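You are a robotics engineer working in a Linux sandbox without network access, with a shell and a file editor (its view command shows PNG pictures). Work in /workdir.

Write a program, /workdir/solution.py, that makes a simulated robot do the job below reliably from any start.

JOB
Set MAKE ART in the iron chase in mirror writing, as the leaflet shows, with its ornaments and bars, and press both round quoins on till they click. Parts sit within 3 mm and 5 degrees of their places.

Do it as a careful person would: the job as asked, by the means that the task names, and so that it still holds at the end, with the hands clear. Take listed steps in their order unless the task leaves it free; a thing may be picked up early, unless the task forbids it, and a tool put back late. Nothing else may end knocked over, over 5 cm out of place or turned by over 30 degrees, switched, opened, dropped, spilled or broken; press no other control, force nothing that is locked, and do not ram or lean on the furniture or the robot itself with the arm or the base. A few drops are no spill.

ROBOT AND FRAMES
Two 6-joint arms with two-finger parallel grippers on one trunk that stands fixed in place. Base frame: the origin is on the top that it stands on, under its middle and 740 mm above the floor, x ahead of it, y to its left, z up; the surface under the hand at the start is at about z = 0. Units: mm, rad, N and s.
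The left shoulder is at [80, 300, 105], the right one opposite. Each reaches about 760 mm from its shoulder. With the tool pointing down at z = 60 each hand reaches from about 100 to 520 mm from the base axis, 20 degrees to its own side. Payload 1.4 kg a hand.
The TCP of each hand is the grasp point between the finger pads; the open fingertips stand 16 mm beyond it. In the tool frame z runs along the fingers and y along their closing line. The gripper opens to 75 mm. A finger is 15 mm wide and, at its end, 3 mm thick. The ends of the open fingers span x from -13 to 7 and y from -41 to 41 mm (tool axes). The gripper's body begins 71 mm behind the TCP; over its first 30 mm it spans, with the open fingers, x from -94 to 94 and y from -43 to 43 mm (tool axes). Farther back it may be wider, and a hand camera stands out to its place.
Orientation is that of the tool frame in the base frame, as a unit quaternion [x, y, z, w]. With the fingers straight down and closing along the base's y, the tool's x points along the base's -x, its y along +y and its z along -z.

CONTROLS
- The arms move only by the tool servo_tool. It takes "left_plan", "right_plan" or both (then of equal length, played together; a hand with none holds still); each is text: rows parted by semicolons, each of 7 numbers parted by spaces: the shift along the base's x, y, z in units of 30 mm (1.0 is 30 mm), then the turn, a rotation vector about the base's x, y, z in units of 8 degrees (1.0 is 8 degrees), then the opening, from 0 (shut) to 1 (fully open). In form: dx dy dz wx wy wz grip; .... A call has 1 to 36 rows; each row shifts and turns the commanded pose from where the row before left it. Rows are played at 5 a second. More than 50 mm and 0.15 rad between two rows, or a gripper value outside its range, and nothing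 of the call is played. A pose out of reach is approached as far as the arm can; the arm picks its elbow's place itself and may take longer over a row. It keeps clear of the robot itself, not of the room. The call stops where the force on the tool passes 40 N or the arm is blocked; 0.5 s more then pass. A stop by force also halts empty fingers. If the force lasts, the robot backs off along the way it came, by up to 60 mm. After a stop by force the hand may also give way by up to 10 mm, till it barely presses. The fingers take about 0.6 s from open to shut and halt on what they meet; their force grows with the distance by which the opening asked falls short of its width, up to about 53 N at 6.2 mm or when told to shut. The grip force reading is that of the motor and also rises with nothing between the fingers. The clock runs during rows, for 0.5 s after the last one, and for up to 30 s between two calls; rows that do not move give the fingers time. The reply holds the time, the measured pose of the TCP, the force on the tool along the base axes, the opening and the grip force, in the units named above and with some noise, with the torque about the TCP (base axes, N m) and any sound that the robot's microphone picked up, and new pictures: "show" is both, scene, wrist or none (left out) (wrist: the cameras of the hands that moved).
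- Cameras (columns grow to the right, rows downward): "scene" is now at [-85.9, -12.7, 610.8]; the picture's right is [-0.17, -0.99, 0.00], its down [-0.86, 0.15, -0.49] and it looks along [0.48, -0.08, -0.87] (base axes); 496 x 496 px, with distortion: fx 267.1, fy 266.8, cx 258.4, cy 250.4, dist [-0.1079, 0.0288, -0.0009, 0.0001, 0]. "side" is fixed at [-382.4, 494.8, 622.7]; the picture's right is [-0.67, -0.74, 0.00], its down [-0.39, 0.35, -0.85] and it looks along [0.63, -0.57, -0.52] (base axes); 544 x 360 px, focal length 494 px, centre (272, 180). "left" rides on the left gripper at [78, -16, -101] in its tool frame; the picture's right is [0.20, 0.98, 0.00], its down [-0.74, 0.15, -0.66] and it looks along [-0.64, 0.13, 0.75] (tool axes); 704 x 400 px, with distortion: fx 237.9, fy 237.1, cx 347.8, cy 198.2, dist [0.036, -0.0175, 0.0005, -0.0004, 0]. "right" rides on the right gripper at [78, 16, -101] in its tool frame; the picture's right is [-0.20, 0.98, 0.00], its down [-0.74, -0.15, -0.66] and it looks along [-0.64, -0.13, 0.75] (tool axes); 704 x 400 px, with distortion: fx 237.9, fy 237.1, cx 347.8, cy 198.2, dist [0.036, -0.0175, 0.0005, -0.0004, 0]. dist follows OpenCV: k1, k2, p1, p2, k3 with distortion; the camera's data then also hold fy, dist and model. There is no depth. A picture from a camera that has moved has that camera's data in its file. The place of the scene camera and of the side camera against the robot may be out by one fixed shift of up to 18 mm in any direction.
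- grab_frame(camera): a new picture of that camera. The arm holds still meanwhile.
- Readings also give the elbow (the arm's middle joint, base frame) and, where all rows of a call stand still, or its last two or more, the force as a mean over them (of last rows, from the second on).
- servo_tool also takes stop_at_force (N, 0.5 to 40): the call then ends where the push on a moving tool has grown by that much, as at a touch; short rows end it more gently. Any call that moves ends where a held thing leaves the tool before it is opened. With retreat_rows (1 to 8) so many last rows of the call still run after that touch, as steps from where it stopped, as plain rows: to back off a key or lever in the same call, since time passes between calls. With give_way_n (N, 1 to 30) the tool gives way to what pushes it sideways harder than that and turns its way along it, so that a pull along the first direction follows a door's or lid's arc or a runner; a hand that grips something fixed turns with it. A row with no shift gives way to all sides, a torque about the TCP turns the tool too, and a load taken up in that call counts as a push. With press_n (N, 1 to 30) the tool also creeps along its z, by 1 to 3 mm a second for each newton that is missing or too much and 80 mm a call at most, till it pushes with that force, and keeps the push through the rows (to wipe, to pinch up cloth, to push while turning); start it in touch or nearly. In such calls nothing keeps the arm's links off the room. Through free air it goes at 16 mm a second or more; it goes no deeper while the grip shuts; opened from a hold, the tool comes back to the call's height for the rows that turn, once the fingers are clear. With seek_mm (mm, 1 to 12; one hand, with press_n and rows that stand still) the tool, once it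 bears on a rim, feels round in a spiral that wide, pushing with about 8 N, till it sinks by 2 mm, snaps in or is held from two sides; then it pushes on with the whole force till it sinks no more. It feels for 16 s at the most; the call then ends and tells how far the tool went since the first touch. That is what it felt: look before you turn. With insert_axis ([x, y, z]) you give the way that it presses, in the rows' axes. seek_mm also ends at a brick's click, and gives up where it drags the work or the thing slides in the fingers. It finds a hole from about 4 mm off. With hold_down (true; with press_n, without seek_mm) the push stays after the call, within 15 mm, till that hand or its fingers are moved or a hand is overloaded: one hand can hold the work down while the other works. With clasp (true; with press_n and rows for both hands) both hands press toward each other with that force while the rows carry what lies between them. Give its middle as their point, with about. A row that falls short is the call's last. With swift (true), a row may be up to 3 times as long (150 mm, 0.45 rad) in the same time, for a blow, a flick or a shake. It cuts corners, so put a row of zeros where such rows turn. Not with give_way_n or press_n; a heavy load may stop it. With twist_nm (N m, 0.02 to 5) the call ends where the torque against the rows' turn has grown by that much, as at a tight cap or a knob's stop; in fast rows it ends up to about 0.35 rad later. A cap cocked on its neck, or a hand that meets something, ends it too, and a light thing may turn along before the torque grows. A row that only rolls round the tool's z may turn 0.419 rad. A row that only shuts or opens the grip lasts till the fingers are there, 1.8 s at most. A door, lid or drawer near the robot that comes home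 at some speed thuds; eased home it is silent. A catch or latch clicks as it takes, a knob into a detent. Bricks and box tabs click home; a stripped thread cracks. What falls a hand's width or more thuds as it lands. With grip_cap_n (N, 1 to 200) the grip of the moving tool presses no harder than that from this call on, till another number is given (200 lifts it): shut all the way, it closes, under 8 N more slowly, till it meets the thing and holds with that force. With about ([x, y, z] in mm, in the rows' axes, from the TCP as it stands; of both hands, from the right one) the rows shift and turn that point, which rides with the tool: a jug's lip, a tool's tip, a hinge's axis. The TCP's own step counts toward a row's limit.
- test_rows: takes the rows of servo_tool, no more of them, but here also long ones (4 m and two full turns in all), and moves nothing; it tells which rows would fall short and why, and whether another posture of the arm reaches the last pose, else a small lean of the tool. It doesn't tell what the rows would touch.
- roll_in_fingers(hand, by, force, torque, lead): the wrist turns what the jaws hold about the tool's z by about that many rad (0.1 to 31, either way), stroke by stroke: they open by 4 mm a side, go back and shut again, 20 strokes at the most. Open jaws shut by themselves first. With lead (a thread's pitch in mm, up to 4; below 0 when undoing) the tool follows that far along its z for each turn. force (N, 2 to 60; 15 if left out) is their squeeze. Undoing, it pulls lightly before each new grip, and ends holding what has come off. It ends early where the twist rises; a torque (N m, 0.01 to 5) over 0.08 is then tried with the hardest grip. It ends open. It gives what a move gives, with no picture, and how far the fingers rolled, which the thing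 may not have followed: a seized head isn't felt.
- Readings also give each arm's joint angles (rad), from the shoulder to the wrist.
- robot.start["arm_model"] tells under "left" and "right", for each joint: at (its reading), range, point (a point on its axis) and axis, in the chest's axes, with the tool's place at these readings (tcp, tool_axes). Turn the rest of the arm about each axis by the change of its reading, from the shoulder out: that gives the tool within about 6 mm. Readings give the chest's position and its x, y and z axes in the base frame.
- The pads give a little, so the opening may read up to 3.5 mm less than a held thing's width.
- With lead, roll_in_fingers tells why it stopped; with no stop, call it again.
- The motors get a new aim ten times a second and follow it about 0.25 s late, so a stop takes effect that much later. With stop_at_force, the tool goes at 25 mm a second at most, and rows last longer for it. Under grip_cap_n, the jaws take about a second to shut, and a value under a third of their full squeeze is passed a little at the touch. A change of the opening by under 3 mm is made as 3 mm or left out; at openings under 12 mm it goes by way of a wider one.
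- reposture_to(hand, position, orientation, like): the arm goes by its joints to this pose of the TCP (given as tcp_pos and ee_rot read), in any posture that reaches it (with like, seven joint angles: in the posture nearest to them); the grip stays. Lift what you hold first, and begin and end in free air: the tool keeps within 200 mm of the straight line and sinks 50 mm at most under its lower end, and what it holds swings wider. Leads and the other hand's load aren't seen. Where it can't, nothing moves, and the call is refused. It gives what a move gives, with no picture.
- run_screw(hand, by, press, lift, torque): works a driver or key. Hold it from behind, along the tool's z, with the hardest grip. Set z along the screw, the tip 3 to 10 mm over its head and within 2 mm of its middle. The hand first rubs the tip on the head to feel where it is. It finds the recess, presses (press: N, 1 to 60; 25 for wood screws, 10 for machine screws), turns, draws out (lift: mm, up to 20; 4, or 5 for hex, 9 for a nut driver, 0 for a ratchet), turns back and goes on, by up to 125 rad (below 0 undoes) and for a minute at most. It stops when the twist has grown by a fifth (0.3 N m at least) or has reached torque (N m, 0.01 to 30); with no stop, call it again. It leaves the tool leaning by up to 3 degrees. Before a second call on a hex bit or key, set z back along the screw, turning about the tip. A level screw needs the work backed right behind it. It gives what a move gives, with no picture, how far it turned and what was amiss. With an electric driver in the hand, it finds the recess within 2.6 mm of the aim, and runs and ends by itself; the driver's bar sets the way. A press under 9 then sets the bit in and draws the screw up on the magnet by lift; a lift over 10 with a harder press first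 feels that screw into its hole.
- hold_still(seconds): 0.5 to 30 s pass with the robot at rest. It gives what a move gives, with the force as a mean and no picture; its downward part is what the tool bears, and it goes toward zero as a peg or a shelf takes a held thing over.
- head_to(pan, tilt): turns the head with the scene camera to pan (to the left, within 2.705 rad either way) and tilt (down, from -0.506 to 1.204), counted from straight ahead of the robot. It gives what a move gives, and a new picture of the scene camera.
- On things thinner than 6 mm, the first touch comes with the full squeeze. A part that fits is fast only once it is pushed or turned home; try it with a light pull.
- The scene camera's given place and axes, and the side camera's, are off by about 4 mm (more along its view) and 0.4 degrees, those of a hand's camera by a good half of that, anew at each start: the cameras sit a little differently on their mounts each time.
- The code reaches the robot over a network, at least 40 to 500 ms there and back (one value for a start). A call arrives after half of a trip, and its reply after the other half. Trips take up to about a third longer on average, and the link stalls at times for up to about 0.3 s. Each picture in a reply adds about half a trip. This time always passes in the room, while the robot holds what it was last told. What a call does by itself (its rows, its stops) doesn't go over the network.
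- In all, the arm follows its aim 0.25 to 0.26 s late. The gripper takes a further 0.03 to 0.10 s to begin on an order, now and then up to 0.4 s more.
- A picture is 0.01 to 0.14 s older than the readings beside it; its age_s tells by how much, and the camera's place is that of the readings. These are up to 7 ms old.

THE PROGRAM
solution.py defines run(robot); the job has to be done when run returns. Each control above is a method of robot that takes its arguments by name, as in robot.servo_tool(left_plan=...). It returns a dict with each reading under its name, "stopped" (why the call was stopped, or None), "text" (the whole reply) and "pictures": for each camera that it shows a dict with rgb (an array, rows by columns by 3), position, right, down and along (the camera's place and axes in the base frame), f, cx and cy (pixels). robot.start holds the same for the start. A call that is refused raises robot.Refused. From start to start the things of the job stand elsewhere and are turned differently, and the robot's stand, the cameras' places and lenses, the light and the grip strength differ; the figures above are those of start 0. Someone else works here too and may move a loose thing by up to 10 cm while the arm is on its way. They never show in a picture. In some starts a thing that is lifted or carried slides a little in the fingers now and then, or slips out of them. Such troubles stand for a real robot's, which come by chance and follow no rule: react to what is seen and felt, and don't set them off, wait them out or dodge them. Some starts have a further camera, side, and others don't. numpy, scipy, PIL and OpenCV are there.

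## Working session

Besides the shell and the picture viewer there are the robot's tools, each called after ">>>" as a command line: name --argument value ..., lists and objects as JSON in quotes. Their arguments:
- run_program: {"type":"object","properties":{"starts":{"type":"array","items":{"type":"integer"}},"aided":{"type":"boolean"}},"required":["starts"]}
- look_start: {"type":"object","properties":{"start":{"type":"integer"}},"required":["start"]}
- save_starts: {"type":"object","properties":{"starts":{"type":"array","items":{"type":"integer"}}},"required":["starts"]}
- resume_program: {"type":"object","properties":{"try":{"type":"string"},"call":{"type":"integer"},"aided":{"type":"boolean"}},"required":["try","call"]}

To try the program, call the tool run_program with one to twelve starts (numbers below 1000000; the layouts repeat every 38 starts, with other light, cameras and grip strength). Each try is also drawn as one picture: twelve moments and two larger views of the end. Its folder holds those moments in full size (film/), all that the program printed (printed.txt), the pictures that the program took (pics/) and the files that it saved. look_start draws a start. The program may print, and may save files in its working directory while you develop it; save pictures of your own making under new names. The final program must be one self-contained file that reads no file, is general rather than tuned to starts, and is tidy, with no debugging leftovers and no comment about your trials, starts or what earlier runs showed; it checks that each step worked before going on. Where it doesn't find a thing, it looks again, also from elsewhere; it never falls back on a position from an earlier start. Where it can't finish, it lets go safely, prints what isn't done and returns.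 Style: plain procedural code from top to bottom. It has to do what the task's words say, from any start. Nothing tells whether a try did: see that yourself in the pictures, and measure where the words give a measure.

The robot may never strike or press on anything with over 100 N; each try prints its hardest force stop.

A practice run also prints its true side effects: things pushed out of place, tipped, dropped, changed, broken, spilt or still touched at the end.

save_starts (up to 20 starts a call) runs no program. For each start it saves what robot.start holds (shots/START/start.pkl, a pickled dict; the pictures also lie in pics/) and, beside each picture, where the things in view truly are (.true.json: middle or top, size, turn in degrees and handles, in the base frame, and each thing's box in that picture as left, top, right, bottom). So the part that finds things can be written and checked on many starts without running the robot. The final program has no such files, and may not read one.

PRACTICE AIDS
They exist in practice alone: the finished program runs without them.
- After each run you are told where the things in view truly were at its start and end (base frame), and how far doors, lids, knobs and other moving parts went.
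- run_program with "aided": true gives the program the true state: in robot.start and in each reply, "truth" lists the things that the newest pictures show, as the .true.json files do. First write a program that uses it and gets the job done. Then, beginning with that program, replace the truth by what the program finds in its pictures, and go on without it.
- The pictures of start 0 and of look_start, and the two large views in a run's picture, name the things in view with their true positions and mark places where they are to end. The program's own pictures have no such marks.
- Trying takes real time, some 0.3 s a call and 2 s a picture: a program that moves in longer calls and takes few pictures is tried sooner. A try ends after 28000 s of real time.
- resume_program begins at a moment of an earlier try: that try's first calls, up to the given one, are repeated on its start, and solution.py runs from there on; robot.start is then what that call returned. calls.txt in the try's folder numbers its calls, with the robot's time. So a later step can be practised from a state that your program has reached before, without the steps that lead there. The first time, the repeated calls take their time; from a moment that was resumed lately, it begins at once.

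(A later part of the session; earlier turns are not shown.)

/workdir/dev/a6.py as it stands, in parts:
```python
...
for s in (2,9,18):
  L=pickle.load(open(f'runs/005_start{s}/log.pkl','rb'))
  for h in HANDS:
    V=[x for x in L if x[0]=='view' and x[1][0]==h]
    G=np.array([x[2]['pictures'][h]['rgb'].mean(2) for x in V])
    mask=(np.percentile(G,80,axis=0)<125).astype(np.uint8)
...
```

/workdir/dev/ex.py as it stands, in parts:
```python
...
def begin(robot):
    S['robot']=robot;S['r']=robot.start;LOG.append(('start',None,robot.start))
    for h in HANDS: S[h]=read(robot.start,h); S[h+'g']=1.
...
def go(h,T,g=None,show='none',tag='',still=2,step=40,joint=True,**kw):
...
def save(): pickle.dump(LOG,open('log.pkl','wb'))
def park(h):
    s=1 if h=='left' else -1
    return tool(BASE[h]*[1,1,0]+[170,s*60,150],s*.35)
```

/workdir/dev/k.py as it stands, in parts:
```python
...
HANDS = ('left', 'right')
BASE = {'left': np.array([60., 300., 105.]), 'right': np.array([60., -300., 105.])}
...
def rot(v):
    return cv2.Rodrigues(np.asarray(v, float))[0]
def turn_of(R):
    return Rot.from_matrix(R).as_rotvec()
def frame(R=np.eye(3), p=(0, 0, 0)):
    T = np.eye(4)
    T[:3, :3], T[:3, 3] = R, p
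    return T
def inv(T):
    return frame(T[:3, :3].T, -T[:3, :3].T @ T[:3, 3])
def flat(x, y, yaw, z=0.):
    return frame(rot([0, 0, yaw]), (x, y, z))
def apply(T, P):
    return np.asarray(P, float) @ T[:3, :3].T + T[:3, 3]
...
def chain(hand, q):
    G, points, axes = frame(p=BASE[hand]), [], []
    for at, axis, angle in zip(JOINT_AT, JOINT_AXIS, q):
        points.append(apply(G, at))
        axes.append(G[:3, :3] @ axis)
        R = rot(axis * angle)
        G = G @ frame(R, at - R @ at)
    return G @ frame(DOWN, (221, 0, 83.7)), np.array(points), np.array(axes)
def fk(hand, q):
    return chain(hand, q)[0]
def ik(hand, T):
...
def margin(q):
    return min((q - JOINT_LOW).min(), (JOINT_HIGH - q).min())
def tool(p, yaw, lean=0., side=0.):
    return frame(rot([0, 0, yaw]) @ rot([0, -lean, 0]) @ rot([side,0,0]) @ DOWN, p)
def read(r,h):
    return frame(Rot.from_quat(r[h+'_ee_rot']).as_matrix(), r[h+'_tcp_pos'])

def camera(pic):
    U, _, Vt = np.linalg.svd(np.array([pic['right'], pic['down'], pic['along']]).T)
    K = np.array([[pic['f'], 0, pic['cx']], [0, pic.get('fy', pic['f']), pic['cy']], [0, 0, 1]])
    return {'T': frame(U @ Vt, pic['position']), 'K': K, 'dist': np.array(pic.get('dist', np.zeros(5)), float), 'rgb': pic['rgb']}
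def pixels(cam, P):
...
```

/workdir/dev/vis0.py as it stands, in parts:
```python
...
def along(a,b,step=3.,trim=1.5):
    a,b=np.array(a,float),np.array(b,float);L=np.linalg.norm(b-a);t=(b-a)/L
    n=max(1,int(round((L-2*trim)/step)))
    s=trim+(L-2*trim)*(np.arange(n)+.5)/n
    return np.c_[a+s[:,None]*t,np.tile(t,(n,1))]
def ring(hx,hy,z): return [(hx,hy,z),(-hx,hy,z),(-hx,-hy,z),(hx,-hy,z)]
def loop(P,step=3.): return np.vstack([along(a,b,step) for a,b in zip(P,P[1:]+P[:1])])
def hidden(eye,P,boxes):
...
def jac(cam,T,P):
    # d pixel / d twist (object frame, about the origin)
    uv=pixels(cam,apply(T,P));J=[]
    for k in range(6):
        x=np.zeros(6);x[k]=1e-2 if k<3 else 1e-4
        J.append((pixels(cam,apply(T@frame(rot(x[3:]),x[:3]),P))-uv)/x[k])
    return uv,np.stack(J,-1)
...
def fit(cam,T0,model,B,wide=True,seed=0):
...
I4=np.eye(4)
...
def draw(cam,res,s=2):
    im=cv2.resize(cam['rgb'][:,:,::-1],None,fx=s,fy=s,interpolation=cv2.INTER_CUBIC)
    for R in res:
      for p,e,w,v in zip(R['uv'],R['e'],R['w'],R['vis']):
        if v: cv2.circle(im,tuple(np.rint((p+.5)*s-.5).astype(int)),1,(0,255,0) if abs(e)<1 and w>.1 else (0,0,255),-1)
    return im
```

View /workdir/v/a.png

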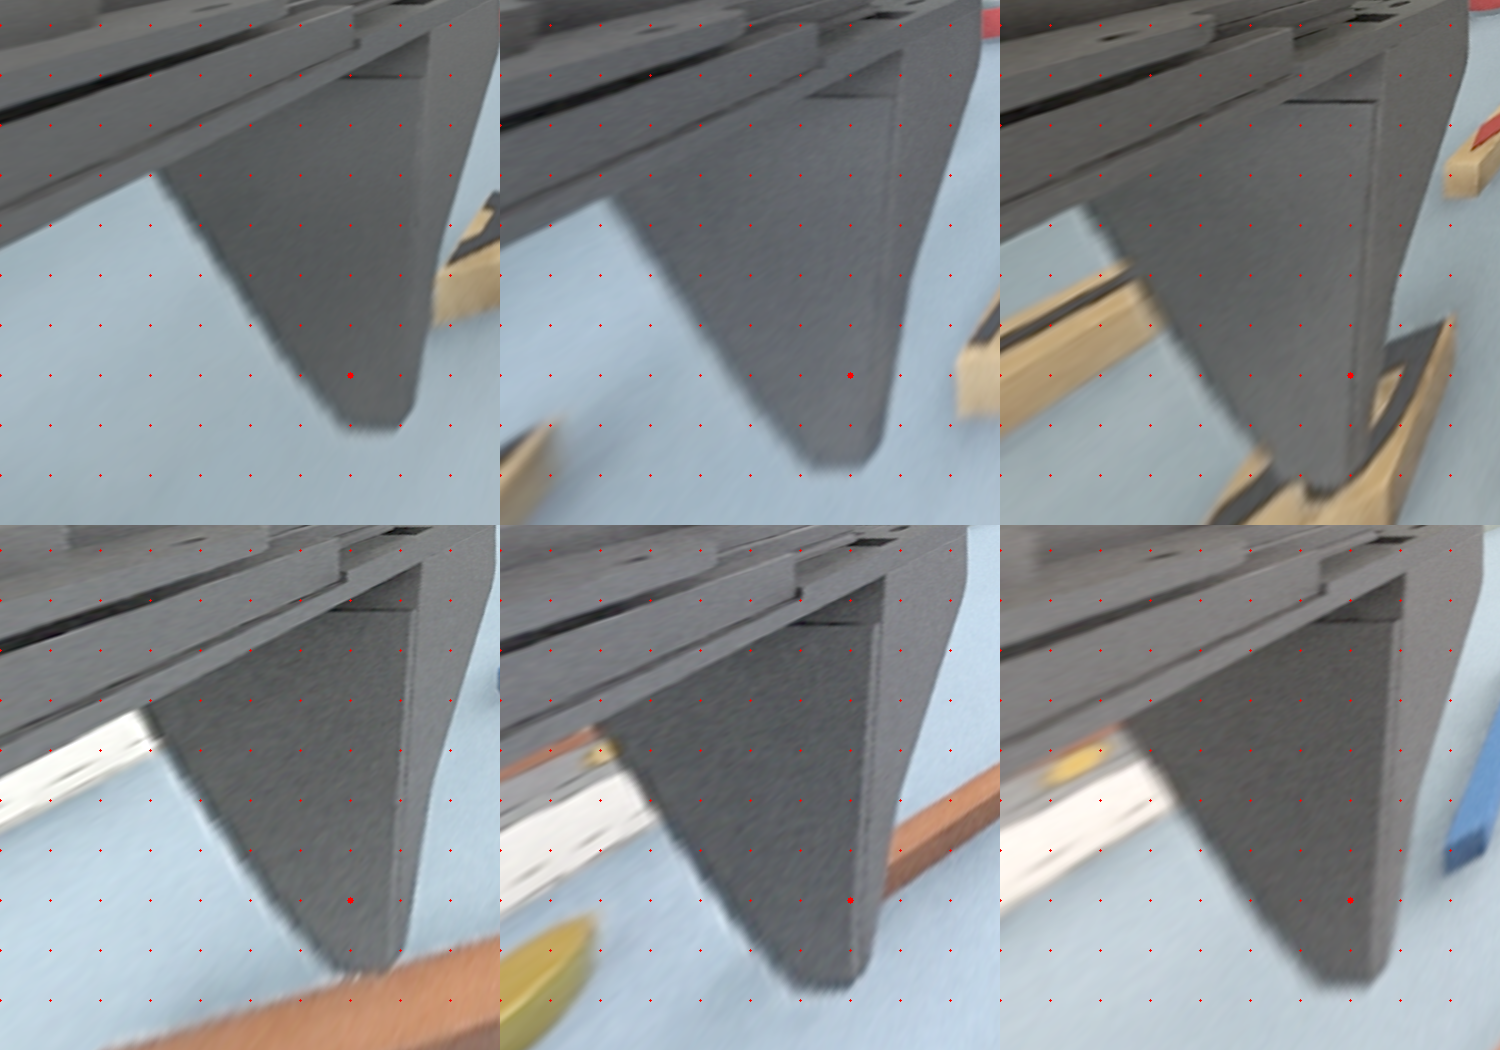

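```bash
cd /workdir; cat > dev/a7.py <<'E'
import sys;sys.path.insert(0,'dev')
from vis0 import *
import pickle,time
np.set_printoptions(suppress=True,linewidth=200,precision=2)
V=pickle.load(open('views.pkl','rb'))
# shape params: ox oy ix iy h f z0 (ox fixed by prior)
for s in (2,9,18):
 for h in HANDS:
  N=np.zeros((7,7));b=np.zeros(7)
  for o in V:
    if o['s']!=s or o['h']!=h: continue
    R=o['R'];E=R['E'];lab=R['lab'];T=R['T'];c=o
    uv,J=jac(c,T,E[:,:3]);A=np.einsum('ij,ijk->ik',R['n'],J)
    xe=np.abs(E[:,4])>.5
    D=np.zeros((len(E),7))
    D[:,0]=(lab<2)*xe*np.sign(E[:,0])*A[:,0];D[:,1]=(lab<2)*~xe*np.sign(E[:,1])*A[:,1]
    D[:,2]=(lab>=2)*xe*np.sign(E[:,0])*A[:,0];D[:,3]=(lab>=2)*~xe*np.sign(E[:,1])*A[:,1]
    D[:,4]=((lab==0)|(lab==2))*A[:,2];D[:,5]=(lab==3)*A[:,2];D[:,6]=(lab==1)*A[:,2]
    w=R['w']*(np.abs(R['e'])<1.5)
    M=np.c_[A,D];Hh=(M.T*w)@M+np.diag([.01]*3+[100]*3+[0]*7);g=(M.T*w)@R['e']
    Si=np.linalg.inv(Hh[:6,:6]);N+=Hh[6:,6:]-Hh[6:,:6]@Si@Hh[:6,6:];b+=g[6:]-Hh[6:,:6]@Si@g[:6]
  print(s,h,np.linalg.solve(N+np.diag([1e6,0,0,0,1e6,0,0]),b)+[102.5,84,88.5,70,15,3,0])
# kinematic model
from scipy.optimize import least_squares
def grav(h,q):
    T,P,A=chain(h,q)
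    cs=[(P[1]+P[2])/2,(P[2]+P[3])/2,P[3],P[4],apply(T,(-40,0,-100))];ms=[1.47,.98,.47,.4,.9];first=[1,2,3,4,5]
    return np.array([sum(np.cross(c-P[j],[0,0,-9.81*m])@A[j] for c,m,f in zip(cs,ms,first) if f>=j) for j in range(6)])/1000
for s in (2,9,18):
 for h in HANDS:
  O=[o for o in V if o['s']==s and o['h']==h]
  X=[inv(o['read'])@o['cam'] for o in O];X0=frame(Rot.from_matrix([x[:3,:3] for x in X]).mean().as_matrix(),np.mean([x[:3,3] for x in X],0))
  Q=[ik(h,o['cam']@inv(X0)) for o in O];G=[grav(h,q) for q in Q];SG=[np.clip((ik(h,o['cmd'])-q)/.004,-1,1) for o,q in zip(O,Q)]
  print(s,h,'X scatter',np.std([x[:3,3] for x in X],0))
  for mode in range(4):
    def res(p):
        r=[]
        for o,q,g,sg in zip(O,Q,G,SG):
            dq=p[:6]+(mode>0)*p[15:21]*g+(mode>1)*p[21:27]*sg+(mode>2)*(p[27:33]*(q-np.mean(Q,0)))
            T=flat(p[12],p[13],p[14])@fk(h,q+dq)@X0@frame(rot(p[9:12]),p[6:9])
            a=T@inv(X0);b=o['true']@inv(X0)
            r.append(np.r_[b[:3,3]-a[:3,3],150*turn_of(b[:3,:3]@a[:3,:3].T)])
        return np.r_[np.ravel(r),.5*p/np.array([.05]*6+[2]*3+[.005]*3+[.5,.5,.003]+[.02]*6+[.01]*6+[.02]*6)]
    R=least_squares(res,np.zeros(33));p=R.x
    print('  ',mode,R.fun[:-33].reshape(-1,6).std(0),'off',(p[:6]*1e3).round(0),'X',p[6:9].round(1),(p[9:12]*1e3).round(0),*[(p[a:a+6]*1e3).round(1) for a in (15,21,27)[:mode]])
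E
python3 dev/a7.py
```

```text
2 left [102.5   83.81  88.58  69.96  15.     2.58   0.42]
2 right [102.5   83.65  88.61  69.95  15.     2.6    2.87]
9 left [102.5   83.78  88.5   69.86  15.     2.4   -0.45]
9 right [102.5   83.69  88.59  69.93  15.     2.73   2.41]
18 left [102.5   83.8   88.65  69.98  15.     2.43   0.82]
18 right [102.5   83.66  88.52  69.78  15.     2.52   2.04]
2 left X scatter [1.12 0.52 0.19]
   0 [0.91 0.67 0.86 0.49 0.49 0.49] off [-20.  -1.  12. -18.  52.  42.] X [-0.6  2.3 -0.1] [-4. -0. -0.]
   1 [0.91 0.67 0.82 0.51 0.48 0.49] off [-19. -12.  44. -20.  52.  43.] X [-0.5  2.1  0.1] [-4. -0. -0.] [ 0.   0.8 -4.8  4.5 -1.1  2.7]
   2 [0.5  0.44 0.67 0.49 0.49 0.33] off [-20. -19.  27. -20.  52.  44.] X [-0.6  2.7  0. ] [-4.  0. -0.] [-0.   1.5 -1.9  2.7  8.1  1. ] [-2.6 -1.5 -0.9 -0.3  0.2 -0.5]
   3 [0.48 0.42 0.62 0.47 0.49 0.34] off [-23. -19.  11. -16.  52.  43.] X [-0.7  2.8  0.2] [-4. -0. -0.] [ 0.   2.1 -1.2  7.3  8.8  0. ] [-2.5 -1.4 -1.  -0.3  0.2 -0.3] [-8.6  2.5  9.2  7.2 -2.8  0.3]
2 right X scatter [0.29 0.5  0.19]
   0 [1.06 2.16 2.14 0.61 2.13 0.49] off [-20.  -4.  17.   7.  20.  68.] X [ 0.7  3.  -1.4] [ 4.  1. -1.]
   1 [0.89 1.93 1.84 0.74 1.98 0.48] off [-28. -69.  27.  12.  19.  63.] X [0.8 0.5 1.9] [ 4. -0. -2.] [ 0.   4.4  1.  14.2 41.4 -0.4]
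   2 [0.86 1.91 1.84 0.76 1.98 0.33] off [-27. -64.  23.  11.  19.  63.] X [0.7 1.  1.4] [ 4. -1. -2.] [ 0.   4.2  1.3 11.6 35.9 -0.6] [-2.1 -0.2 -0.  -0.5 -1.4 -0.5]
   3 [0.91 1.84 1.81 0.72 1.94 0.37] off [-19. -81. -41.  25.  19.  67.] X [1.  0.5 2.3] [ 3.  0. -1.] [ 0.   7.9  6.9 11.6  0.4 -2.5] [-1.3 -0.5 -0.1 -0.5 -1.  -0.7] [-18.6 -12.2  24.2  15.5 -28.8   1.9]
9 left X scatter [0.89 0.49 0.21]
   0 [0.79 0.68 0.73 0.62 0.47 0.42] off [-26.   1.  -3. -35.   3. -11.] X [ 1.3 -0.3 -3.1] [-3.  1. -0.]
   1 [0.79 0.71 0.65 0.6  0.48 0.42] off [-24. -23.  24. -35.   4. -10.] X [ 1.4 -1.4 -1.8] [-3.  1. -1.] [-0.   1.5 -3.5  7.7 18.8  3.3]
   2 [0.54 0.54 0.6  0.59 0.52 0.2 ] off [-23. -32.  15. -34.   4.  -8.] X [ 1.3 -1.5 -1. ] [-4.  1. -1.] [ 0.   2.1 -1.8  9.5  9.4  1.4] [-3.3 -1.1 -0.7 -0.4 -1.2 -0.4]
   3 [0.53 0.53 0.62 0.6  0.51 0.2 ] off [-23. -14.   7. -36.   4.  -8.] X [ 1.3 -1.1 -1.3] [-4.  1. -1.] [-0.   0.4  0.4  5.4  9.2  0.3] [-3.4 -1.1 -0.6 -0.3 -1.2 -0.1] [-1.   7.2 -5.7 -4.2  0.4 -0.4]
9 right X scatter [0.28 0.37 0.14]
   0 [0.98 1.   1.02 0.75 0.75 0.55] off [ 11.   1.   5. -21.   5.  -5.] X [-1.8 -0.2 -5.3] [2. 3. 4.]
   1 [0.88 0.96 0.72 0.81 0.77 0.56] off [  8. -33.  24. -20.   4.  -7.] X [-1.7 -1.2 -4. ] [1. 2. 4.] [ 0.   2.4 -1.8 10.1  3.9  1.2]
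   2 [0.71 0.7  0.73 0.77 0.79 0.38] off [ 10. -24.  16. -22.   4.  -7.] X [-1.7 -0.1 -4.9] [2. 2. 3.] [-0.   2.1 -0.9  5.3  3.9  0.3] [-2.9 -0.4 -0.2 -1.1 -1.1  0.7]
   3 [0.73 0.67 0.72 0.76 0.79 0.38] off [  9.  -7.  17. -23.   4.  -8.] X [-1.7 -0.3 -4.6] [1. 2. 4.] [ -0.   -0.1  -0.1  -2.1 -13.6   1.3] [-3.  -0.3 -0.  -1.  -0.9  0.5] [  3.9   9.8 -10.  -16.9 -12.6  -0.1]
18 left X scatter [0.65 0.61 0.15]
   0 [1.   0.97 0.87 0.5  0.53 0.5 ] off [ 42.   9.   7.  40. -28. -53.] X [ 1.8 -0.4 -4.5] [ 0.  0. -1.]
   1 [0.99 0.94 0.83 0.45 0.52 0.5 ] off [ 43.   4.  48.  41. -28. -52.] X [ 1.8 -1.2 -3.5] [ 0. -0. -1.] [ 0.   0.2 -7.  13.5  5.2  4.7]
   2 [0.65 0.73 0.71 0.45 0.48 0.31] off [ 42.  -4.  23.  44. -28. -52.] X [ 1.6 -1.2 -2.5] [-0. -1. -1.] [ 0.   1.1 -3.5 15.9 -4.5  1. ] [-3.1 -1.6 -0.7 -0.8 -0.4 -1. ]
   3 [0.71 0.67 0.69 0.48 0.46 0.32] off [ 38. -17.   8.  54. -27. -54.] X [ 1.5 -1.8 -1.8] [ 0. -1. -2.] [ 0.   3.1 -4.8 22.3  4.   0.3] [-2.9 -1.3 -0.6 -0.6 -0.4 -0.9] [-8.8 -1.6 16.2  7.1  0.3  0.5]
18 right X scatter [0.32 0.34 0.16]
   0 [0.9  0.87 0.81 0.62 0.5  0.52] off [ 29.  -3.   4. -40.  -5. -13.] X [-0.8  1.1 -2.8] [-4.  1.  1.]
   1 [0.82 0.89 0.41 0.64 0.51 0.53] off [ 25. -38.  27. -38.  -5. -15.] X [-0.7 -0.1 -1.1] [-4.  0.  1.] [ 0.   2.4 -2.4 11.5 10.2  0.6]
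   2 [0.43 0.61 0.43 0.61 0.56 0.3 ] off [ 27. -31.  20. -41.  -6. -16.] X [-0.8  1.  -2. ] [-4. -0.  1.] [-0.   2.1 -1.4  7.5 10.7  1.4] [-3.  -0.2 -0.2 -0.8 -1.5 -0.1]
   3 [0.45 0.56 0.45 0.62 0.55 0.31] off [ 23. -15.  39. -45.  -6. -17.] X [-0.9  1.  -2. ] [-4. -0.  1.] [ 0.  -0.4 -2.4  4.7 -0.1  2.4] [-3.2 -0.1 -0.  -0.8 -1.5  0.1] [  7.8  11.  -12.8 -12.3  -6.1  -0.8]
```

```bash
cd /workdir; cat > dev/a8.py <<'E'
import sys;sys.path.insert(0,'dev')
from vis0 import *
import pickle,time
np.set_printoptions(suppress=True,linewidth=200,precision=2)
V=pickle.load(open('views.pkl','rb'))
ims=[]
for s in (2,9,18):
  L=pickle.load(open(f'runs/005_start{s}/log.pkl','rb'))
  for h in HANDS: ims+=[x[2]['pictures'][h]['rgb'] for x in L if x[0]=='view' and x[1][0]==h]
for o,im in zip(V,ims): o['rgb']=im
pickle.dump(V,open('views2.pkl','wb'))
tiles=[]
for pin in ((-75.5,14),(20.3,-56.5)):
    c=[]
    for o in V:
        P=apply(o['R']['T'],pin+(8,));uv=pixels(o,P)
        if 20<uv[0]<680 and 20<uv[1]<380 and o['rgb'][int(uv[1])-12:int(uv[1])+12,int(uv[0])-12:int(uv[0])+12].mean()>100: c.append((np.linalg.norm(P),o))
    c.sort(key=lambda x:x[0])
    for d,o in c[:10]:
        # virtual camera looking at the pin
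        eye=inv(o['R']['T'])[:3,3];f=np.array(pin+(8,))-eye;f/=np.linalg.norm(f);r=np.cross(f,[0,0,1]);r/=np.linalg.norm(r);dn=np.cross(f,r)
        S=10;a,b=np.meshgrid(np.arange(-150,150)/S,np.arange(-150,150)/S)
        uv=pixels(o,apply(o['R']['T'],np.array(pin+(8,))+a[...,None]*r+b[...,None]*dn)).astype('f')
        im=cv2.remap(o['rgb'][:,:,::-1].copy(),uv[...,0],uv[...,1],cv2.INTER_CUBIC)
        for z in (2.5,13):
            for t in np.linspace(0,6.28,12):
                p=np.array([pin[0]+3*np.cos(t),pin[1]+3*np.sin(t),z])-eye;p=p/(p@f)*d
                cv2.circle(im,(int(p@r*S+150),int(p@dn*S+150)),1,(0,0,255),-1)
        cv2.putText(im,'%d'%np.degrees(np.arctan2(f[1],f[0])),(5,20),0,.6,(0,0,255))
        tiles.append(im)
cv2.imwrite('v/a.png',np.vstack([np.hstack(tiles[i*5:i*5+5]) for i in range(4)]))
# what does the camera/TCP difference follow
for s in (2,9):
  for h in HANDS:
    O=[o for o in V if o['s']==s and o['h']==h]
    X=np.array([(inv(o['read'])@o['cam'])[:3,3] for o in O]);Q=np.array([ik(h,o['read']) for o in O])
    i=np.argsort(Q[:,5])[::4];print(np.c_[Q[i,5],X[i]].T)
E
python3 dev/a8.py
```

```text
[[  -1.98   -1.34   -1.1    -0.42    0.47    1.07    1.29    1.55]
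 [  79.52   79.38   79.34   79.08   77.53   77.14   77.18   77.17]
 [ -16.85  -16.25  -15.66  -15.22  -15.35  -15.71  -16.02  -16.13]
 [-100.62 -100.73 -101.04 -100.73 -100.45 -100.45 -100.59 -100.81]]
[[  -2.01   -1.82   -1.35   -0.73    0.09    0.88    1.      1.38]
 [  78.04   77.74   78.46   78.25   78.66   78.58   78.26   78.24]
 [  15.83   15.76   15.53   15.49   16.2    16.75   16.59   16.79]
 [-101.49 -101.24 -101.19 -101.43 -101.32 -101.21 -101.38 -101.41]]
[[  -1.99   -1.34   -1.11   -0.42    0.47    1.06    1.28    1.56]
 [  77.09   77.2    77.26   78.02   78.81   79.4    79.37   78.97]
 [ -15.81  -16.36  -16.63  -17.23  -17.    -16.66  -16.47  -15.83]
 [-100.82 -100.87 -100.76 -100.59 -101.01 -100.67 -100.56 -100.68]]
[[  -2.01   -1.82   -1.35   -0.73    0.09    0.88    1.01    1.38]
 [  78.29   78.21   78.     77.94   77.66   77.97   78.26   78.21]
 [  16.61   16.31   16.64   16.38   16.21   15.86   15.69   15.73]
 [-100.86 -101.13 -101.18 -101.22 -101.22 -100.97 -101.3  -100.95]]
```

View /workdir/v/a.png

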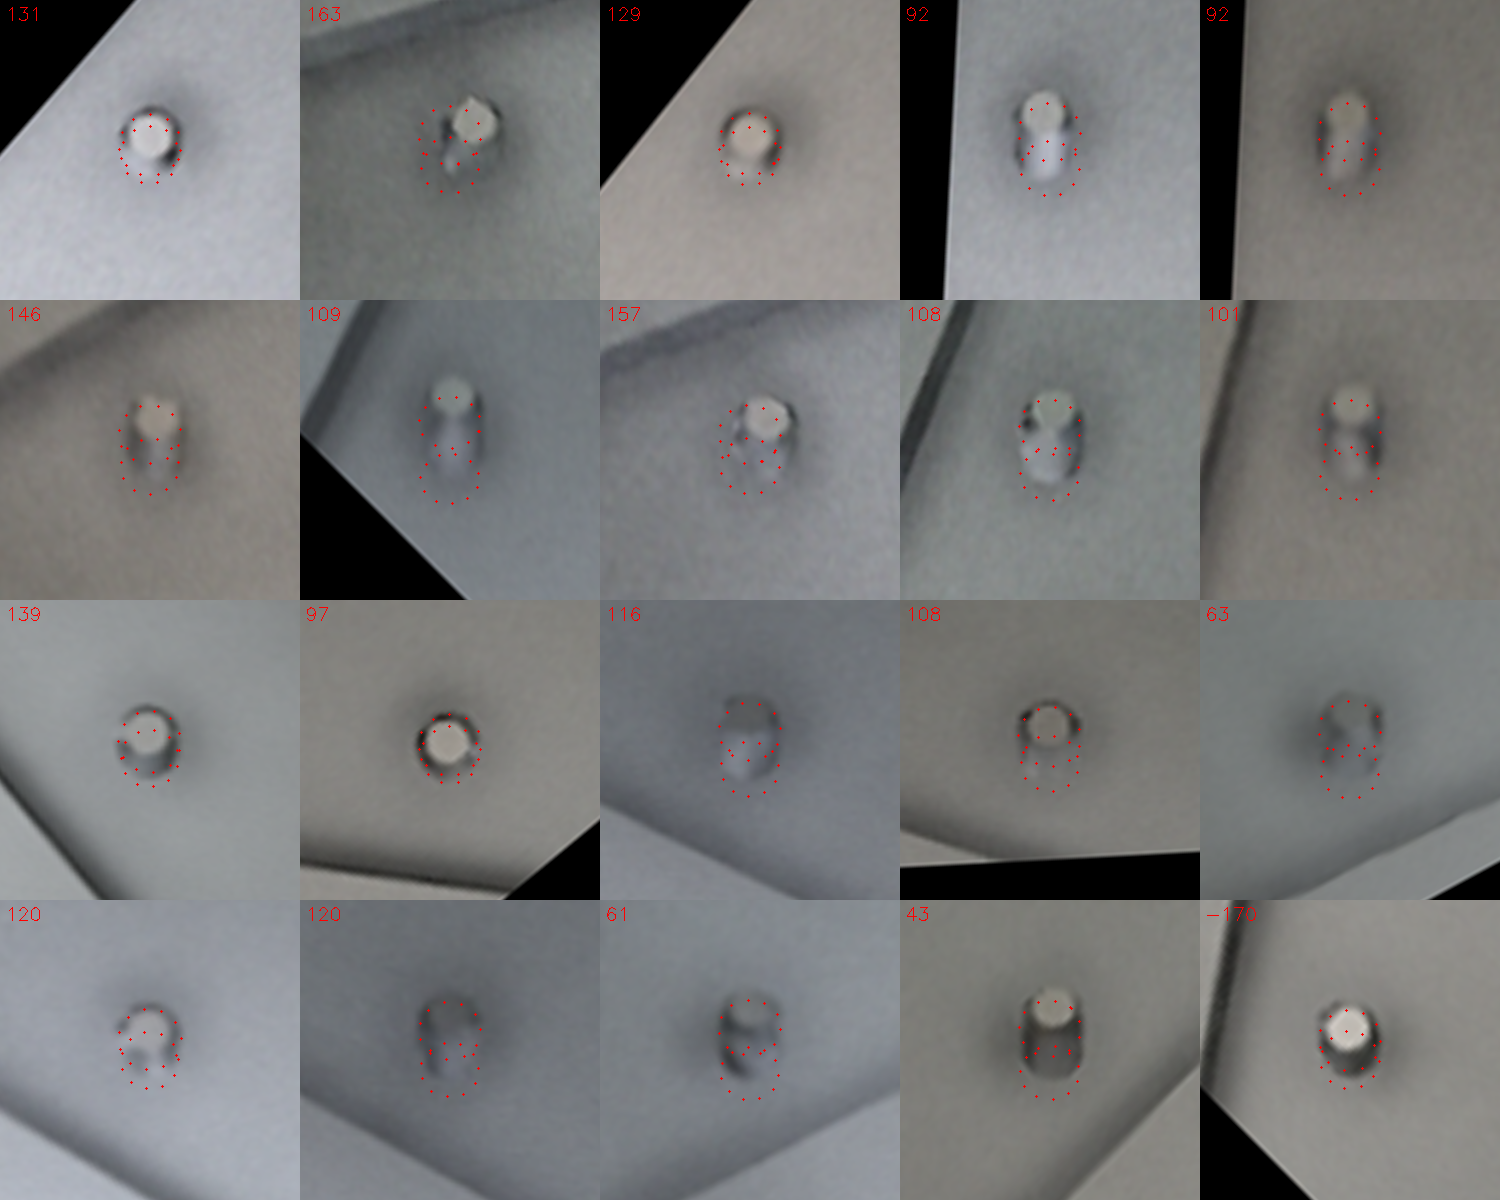

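```bash
cd /workdir; cat > dev/a9.py <<'E'
import sys;sys.path.insert(0,'dev')
from vis0 import *
import pickle,time
np.set_printoptions(suppress=True,linewidth=200,precision=2)
V=pickle.load(open('views2.pkl','rb'))
tiles=[]
for pin in ((-75.5,14),(20.3,-56.5)):
  for z in (3,11,13,15,17):
    acc=[]
    for o in V:
        P=apply(o['R']['T'],pin+(8,));uv=pixels(o,P)
        if not(20<uv[0]<680 and 20<uv[1]<380 and o['rgb'][int(uv[1])-12:int(uv[1])+12,int(uv[0])-12:int(uv[0])+12].mean()>100): continue
        if np.linalg.norm(P)>230: continue
        S=20;a,b=np.meshgrid(np.arange(-150,150)/S,-np.arange(-150,150)/S)
        uv=pixels(o,apply(o['R']['T'],np.stack([a+pin[0],b+pin[1],a*0+z],-1))).astype('f')
        im=cv2.remap(o['rgb'].mean(2).astype('f'),uv[...,0],uv[...,1],cv2.INTER_CUBIC);im/=np.median(im)
        gx,gy=np.gradient(cv2.GaussianBlur(im,(0,0),3));acc.append(np.minimum(np.hypot(gx,gy),.008))
    im=np.mean(acc,0);im=cv2.cvtColor(np.clip(im/.007*255,0,255).astype(np.uint8),8)
    for i in range(-3,4):
        for j in range(-3,4): cv2.circle(im,(150+20*i,150+20*j),2 if i==j==0 else 1,(0,0,255),-1)
    tiles.append(im)
  print(len(acc))
cv2.imwrite('v/a.png',np.vstack([np.hstack(tiles[i*5:i*5+5]) for i in range(2)]))
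E
python3 dev/a9.py
cat > dev/p3.py <<'E'

def run(robot):
    begin(robot)
    rng=np.random.default_rng(1)
    things={}
    for t in robot.start['truth']: things[t['name'],tuple(t['centre'])]=t
    for h in HANDS: r=go(h,park(h),show='scene')
    for t in r['truth']: things[t['name'],tuple(t['centre'])]=t
    last=None
    for t in sorted(things.values(),key=lambda t:t['centre'][1]):
        if t['name'] in('iron chase','leaflet','ink tin'):continue
        c=np.array(t['centre']);h='left' if c[1]>0 else 'right'
        if c[0]>470 or np.hypot(*c[:2])<170: continue
        if last and last!=h: go(last,park(last))
        last=h;n=0
        for k in range(300):
            yaw=rng.uniform(-np.pi,np.pi); z=rng.uniform(50,75)
            p=c*[1,1,0]+[0,0,z]+rot([0,0,yaw])@[rng.uniform(0,45),rng.uniform(-15,15),0]
            T=tool(p,yaw,rng.uniform(-.1,.1),rng.uniform(-.1,.1))
            if margin(ik(h,T))<.03 or p[0]>470 or np.hypot(*(p-BASE[h])[:2])<170: continue
            q0,q1=ik(h,S[h]),ik(h,T)
            if min(fk(h,q0+(q1-q0)*t)[2,3] for t in np.linspace(0,1,9))<49:
                go(h,frame(p=(0,0,20))@S[h]) if margin(ik(h,frame(p=(0,0,20))@S[h]))>0 and S[h][2,3]<100 else 0
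                continue
            go(h,T,show='wrist',tag='part:'+t['name'])
            n+=1
            if n==5:break
    save()
E
cat dev/k.py dev/ex.py dev/p3.py > solution.py
```

```text
64
107
```

View /workdir/v/a.png

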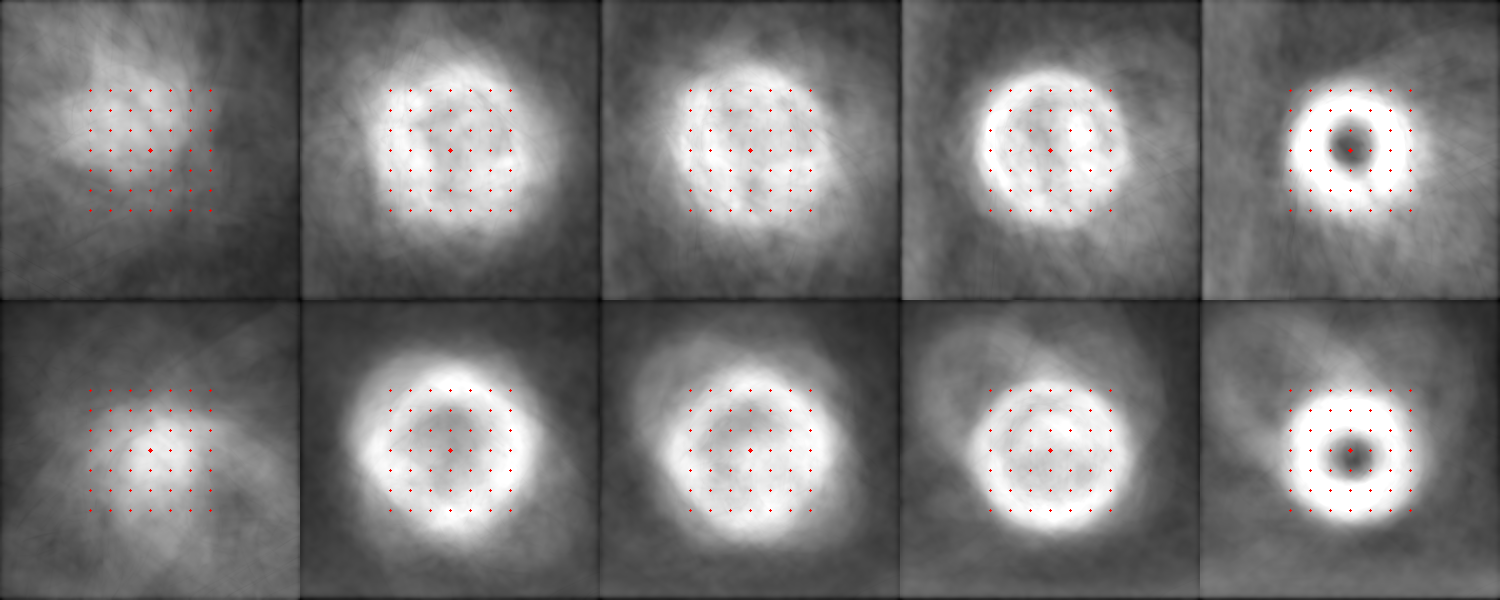

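>>> run_program --starts '[26,2,29]' --aided true

```text
start 26: the program ran to its end; ended at 165 s after 53 calls; force stops 0; side effects: none; picture: runs/007_start26/film.png
truly, at the start (base frame, mm): iron chase middle [349.0, -40.0, 8.0], turned -90.0 degrees; letter m block middle [486.0, -157.0, 12.0], turned -140.0 degrees; letter a block middle [372.0, 306.0, 12.0], turned -52.0 degrees; letter k block middle [249.0, 183.0, 12.0], turned -101.0 degrees; letter e block middle [312.0, 400.0, 12.0], turned -143.0 degrees; diamond ornament block middle [111.0, 172.0, 12.0], turned 179.0 degrees; letter a block middle [405.0, 206.0, 12.0], turned -80.0 degrees; letter r block middle [247.0, 98.0, 12.0], turned 83.0 degrees; letter t block middle [147.0, -13.0, 12.0], turned -4.0 degrees; tree ornament block middle [500.0, 313.0, 12.0], turned 11.0 degrees; long spacing bar middle [337.0, -426.0, 7.0], turned -18.0 degrees; long spacing bar middle [163.0, -82.0, 7.0], turned 161.0 degrees; side bar middle [287.0, -275.0, 7.0], turned 122.0 degrees; round quoin middle [495.0, -284.0, 10.0], turned -58.0 degrees; round quoin middle [270.0, -183.0, 10.0], turned 55.0 degrees; ink tin middle [699.0, 320.0, 28.0], turned 0.0 degrees
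truly, at the end (base frame, mm): iron chase middle [349.0, -40.0, 8.0], turned -90.0 degrees; letter m block middle [486.0, -157.0, 12.0], turned -140.0 degrees; letter a block middle [372.0, 306.0, 12.0], turned -52.0 degrees; letter k block middle [249.0, 183.0, 12.0], turned -101.0 degrees; letter e block middle [312.0, 400.0, 12.0], turned -143.0 degrees; diamond ornament block middle [111.0, 172.0, 12.0], turned 179.0 degrees; letter a block middle [405.0, 206.0, 12.0], turned -80.0 degrees; letter r block middle [247.0, 98.0, 12.0], turned 83.0 degrees; letter t block middle [147.0, -13.0, 12.0], turned -4.0 degrees; tree ornament block middle [500.0, 313.0, 12.0], turned 11.0 degrees; long spacing bar middle [337.0, -426.0, 7.0], turned -18.0 degrees; long spacing bar middle [163.0, -82.0, 7.0], turned 161.0 degrees; side bar middle [287.0, -275.0, 7.0], turned 122.0 degrees; round quoin middle [495.0, -284.0, 10.0], turned -58.0 degrees; round quoin middle [270.0, -183.0, 10.0], turned 55.0 degrees; ink tin middle [684.0, 420.0, 28.0], turned 0.0 degrees

start 2: the program ran to its end; ended at 198 s after 58 calls; force stops 0; side effects: none; picture: runs/007_start2/film.png
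truly, at the start (base frame, mm): iron chase middle [349.0, -40.0, 8.0], turned -90.0 degrees; letter m block middle [392.0, 131.0, 12.0], turned 113.0 degrees; letter a block middle [171.0, 225.0, 12.0], turned -74.0 degrees; letter k block middle [465.0, 167.0, 12.0], turned 22.0 degrees; letter e block middle [301.0, 362.0, 12.0], turned 144.0 degrees; diamond ornament block middle [503.0, 69.0, 12.0], turned -51.0 degrees; letter a block middle [394.0, 298.0, 12.0], turned 57.0 degrees; letter r block middle [194.0, 291.0, 12.0], turned -172.0 degrees; letter t block middle [250.0, 159.0, 12.0], turned -135.0 degrees; tree ornament block middle [202.0, 73.0, 12.0], turned 163.0 degrees; long spacing bar middle [357.0, -242.0, 7.0], turned 37.0 degrees; long spacing bar middle [148.0, -4.0, 7.0], turned -27.0 degrees; side bar middle [435.0, -359.0, 7.0], turned 86.0 degrees; round quoin middle [489.0, -108.0, 10.0], turned 102.0 degrees; round quoin middle [327.0, -420.0, 10.0], turned -53.0 degrees; ink tin middle [699.0, 320.0, 28.0], turned 0.0 degrees
truly, at the end (base frame, mm): iron chase middle [349.0, -40.0, 8.0], turned -90.0 degrees; letter m block middle [392.0, 131.0, 12.0], turned 113.0 degrees; letter a block middle [171.0, 225.0, 12.0], turned -74.0 degrees; letter k block middle [465.0, 167.0, 12.0], turned 22.0 degrees; letter e block middle [301.0, 362.0, 12.0], turned 144.0 degrees; diamond ornament block middle [503.0, 69.0, 12.0], turned -51.0 degrees; letter a block middle [394.0, 298.0, 12.0], turned 57.0 degrees; letter r block middle [194.0, 291.0, 12.0], turned -172.0 degrees; letter t block middle [250.0, 159.0, 12.0], turned -135.0 degrees; tree ornament block middle [202.0, 73.0, 12.0], turned 163.0 degrees; long spacing bar middle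 [357.0, -242.0, 7.0], turned 37.0 degrees; long spacing bar middle [148.0, -4.0, 7.0], turned -27.0 degrees; side bar middle [435.0, -359.0, 7.0], turned 86.0 degrees; round quoin middle [489.0, -108.0, 10.0], turned 102.0 degrees; round quoin middle [327.0, -420.0, 10.0], turned -53.0 degrees; ink tin middle [684.0, 420.0, 28.0], turned 0.0 degrees

start 29: the program ran to its end; ended at 174 s after 53 calls; force stops 0; side effects: none; picture: runs/007_start29/film.png
truly, at the start (base frame, mm): iron chase middle [305.0, -94.0, 8.0], turned -90.0 degrees; letter m block middle [79.0, -126.0, 12.0], turned -57.0 degrees; letter a block middle [372.0, 67.0, 12.0], turned 160.0 degrees; letter k block middle [129.0, -42.0, 12.0], turned -70.0 degrees; letter e block middle [153.0, 311.0, 12.0], turned -16.0 degrees; diamond ornament block middle [257.0, 78.0, 12.0], turned 173.0 degrees; letter a block middle [368.0, 184.0, 12.0], turned -75.0 degrees; letter r block middle [133.0, 168.0, 12.0], turned -86.0 degrees; letter t block middle [318.0, 325.0, 12.0], turned 75.0 degrees; tree ornament block middle [294.0, 221.0, 12.0], turned -31.0 degrees; long spacing bar middle [405.0, -225.0, 7.0], turned 5.0 degrees; long spacing bar middle [173.0, -339.0, 7.0], turned -76.0 degrees; side bar middle [362.0, -291.0, 7.0], turned -152.0 degrees; round quoin middle [163.0, -176.0, 10.0], turned -60.0 degrees; round quoin middle [310.0, -449.0, 10.0], turned 150.0 degrees; ink tin middle [634.0, 370.0, 28.0], turned 0.0 degrees
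truly, at the end (base frame, mm): iron chase middle [305.0, -94.0, 8.0], turned -90.0 degrees; letter m block middle [79.0, -126.0, 12.0], turned -57.0 degrees; letter a block middle [372.0, 67.0, 12.0], turned 160.0 degrees; letter k block middle [129.0, -42.0, 12.0], turned -70.0 degrees; letter e block middle [153.0, 311.0, 12.0], turned -16.0 degrees; diamond ornament block middle [257.0, 78.0, 12.0], turned 173.0 degrees; letter a block middle [368.0, 184.0, 12.0], turned -75.0 degrees; letter r block middle [133.0, 168.0, 12.0], turned -86.0 degrees; letter t block middle [318.0, 325.0, 12.0], turned 75.0 degrees; tree ornament block middle [294.0, 221.0, 12.0], turned -31.0 degrees; long spacing bar middle [405.0, -225.0, 7.0], turned 5.0 degrees; long spacing bar middle [173.0, -339.0, 7.0], turned -76.0 degrees; side bar middle [362.0, -291.0, 7.0], turned -152.0 degrees; round quoin middle [163.0, -176.0, 10.0], turned -60.0 degrees; round quoin middle [310.0, -449.0, 10.0], turned 150.0 degrees; ink tin middle [634.0, 370.0, 28.0], turned 0.0 degrees
```

```bash
cd /workdir; cat > dev/a10.py <<'E'
import sys;sys.path.insert(0,'dev')
from vis0 import *
import pickle,time
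np.set_printoptions(suppress=True,linewidth=200,precision=2)
def box_model(w,l,h):
    c=ring(w/2,l/2,h);b=ring(w/2,l/2,0)
    parts=[loop(c,2),loop(b,2),np.vstack([along(p,q,2) for p,q in zip(c,b)])]
    E=np.vstack(parts);lab=np.concatenate([np.full(len(p),i) for i,p in enumerate(parts)])
    def model(eye):
        v=~hidden(eye,E[:,:3],[(I4,(-w/2,-l/2,0),(w/2,l/2,h))]);return E[v],lab[v]
    return model
out=[]
if __name__=='__main__':
 for s in (26,2,29):
  L=pickle.load(open(f'runs/007_start{s}/log.pkl','rb'))
  for h in HANDS:
    V=[x for x in L if x[0].startswith('part') and x[1][0]==h]
    G=np.array([x[2]['pictures'][h]['rgb'].mean(2) for x in V])
    mask=(np.percentile(G,80,axis=0)<125).astype(np.uint8)
    mask[:130]=0
    free=1-cv2.dilate(mask,np.ones((7,7),np.uint8));free[:2]=0;free[-2:]=0;free[:,:2]=0;free[:,-2:]=0
    for x in V:
        r=x[2];c=camera(r['pictures'][h]);c['free']=free
        name=x[0][5:]
        if 'quoin' in name: continue
        tt=[t for t in r['truth'] if t['name']==name]
        if not tt: continue
        t=min(tt,key=lambda t:np.linalg.norm(t['centre']-read(r,h)[:3,3]))
        C=flat(*t['centre'][:2],np.radians(t['yaw']))
        T0=inv(c['T'])@C
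        B=np.diag([7,7,4,.03,.03,.04])
        R=fit(c,T0,box_model(*t['size'][:2],20 if 'block' in name else 14),B)
        out.append(dict(s=s,h=h,name=name,R=R,K=c['K'],dist=c['dist'],rgb=c['rgb'],free=free,size=t['size'],T0=T0))
 pickle.dump(out,open('parts.pkl','wb'))
 print(np.sort([o['R']['good'] for o in out]))
 ims=[]
 for o in out[::6][:20]:
    u=o['R']['uv'].mean(0)*3;x=int(np.clip(u[0]-180,0,2112-360));y=int(np.clip(u[1]-150,0,900))
    ims.append(draw(o,[o['R']],3)[y:y+300,x:x+360])
 cv2.imwrite('v/a.png',np.vstack([np.hstack(ims[i*5:i*5+5]) for i in range(4)]))
E
python3 dev/a10.py
```

```text
[0.32 0.74 0.76 0.77 0.78 0.79 0.79 0.8  0.8  0.81 0.82 0.83 0.84 0.84 0.84 0.85 0.85 0.85 0.85 0.85 0.85 0.86 0.86 0.86 0.86 0.86 0.87 0.87 0.87 0.87 0.88 0.88 0.88 0.88 0.88 0.88 0.88 0.88 0.88
 0.88 0.89 0.89 0.89 0.89 0.89 0.89 0.89 0.9  0.9  0.9  0.9  0.9  0.9  0.91 0.91 0.91 0.91 0.91 0.92 0.92 0.92 0.92 0.92 0.92 0.92 0.92 0.93 0.93 0.93 0.93 0.93 0.94 0.94 0.94 0.94 0.94 0.94 0.94
 0.94 0.94 0.94 0.94 0.94 0.94 0.95 0.95 0.95 0.95 0.95 0.95 0.95 0.95 0.95 0.95 0.96 0.96 0.96 0.96 0.97 0.97 0.97 0.97 0.98 0.98 0.98 0.98 0.98 0.98 0.98 0.98 0.98 0.98 0.98 0.98 0.98 0.99 0.99
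 0.99 0.99 0.99 0.99 0.99 0.99 0.99 1.   1.   1.   1.   1.   1.   1.   1.   1.   1.   1.  ]
```

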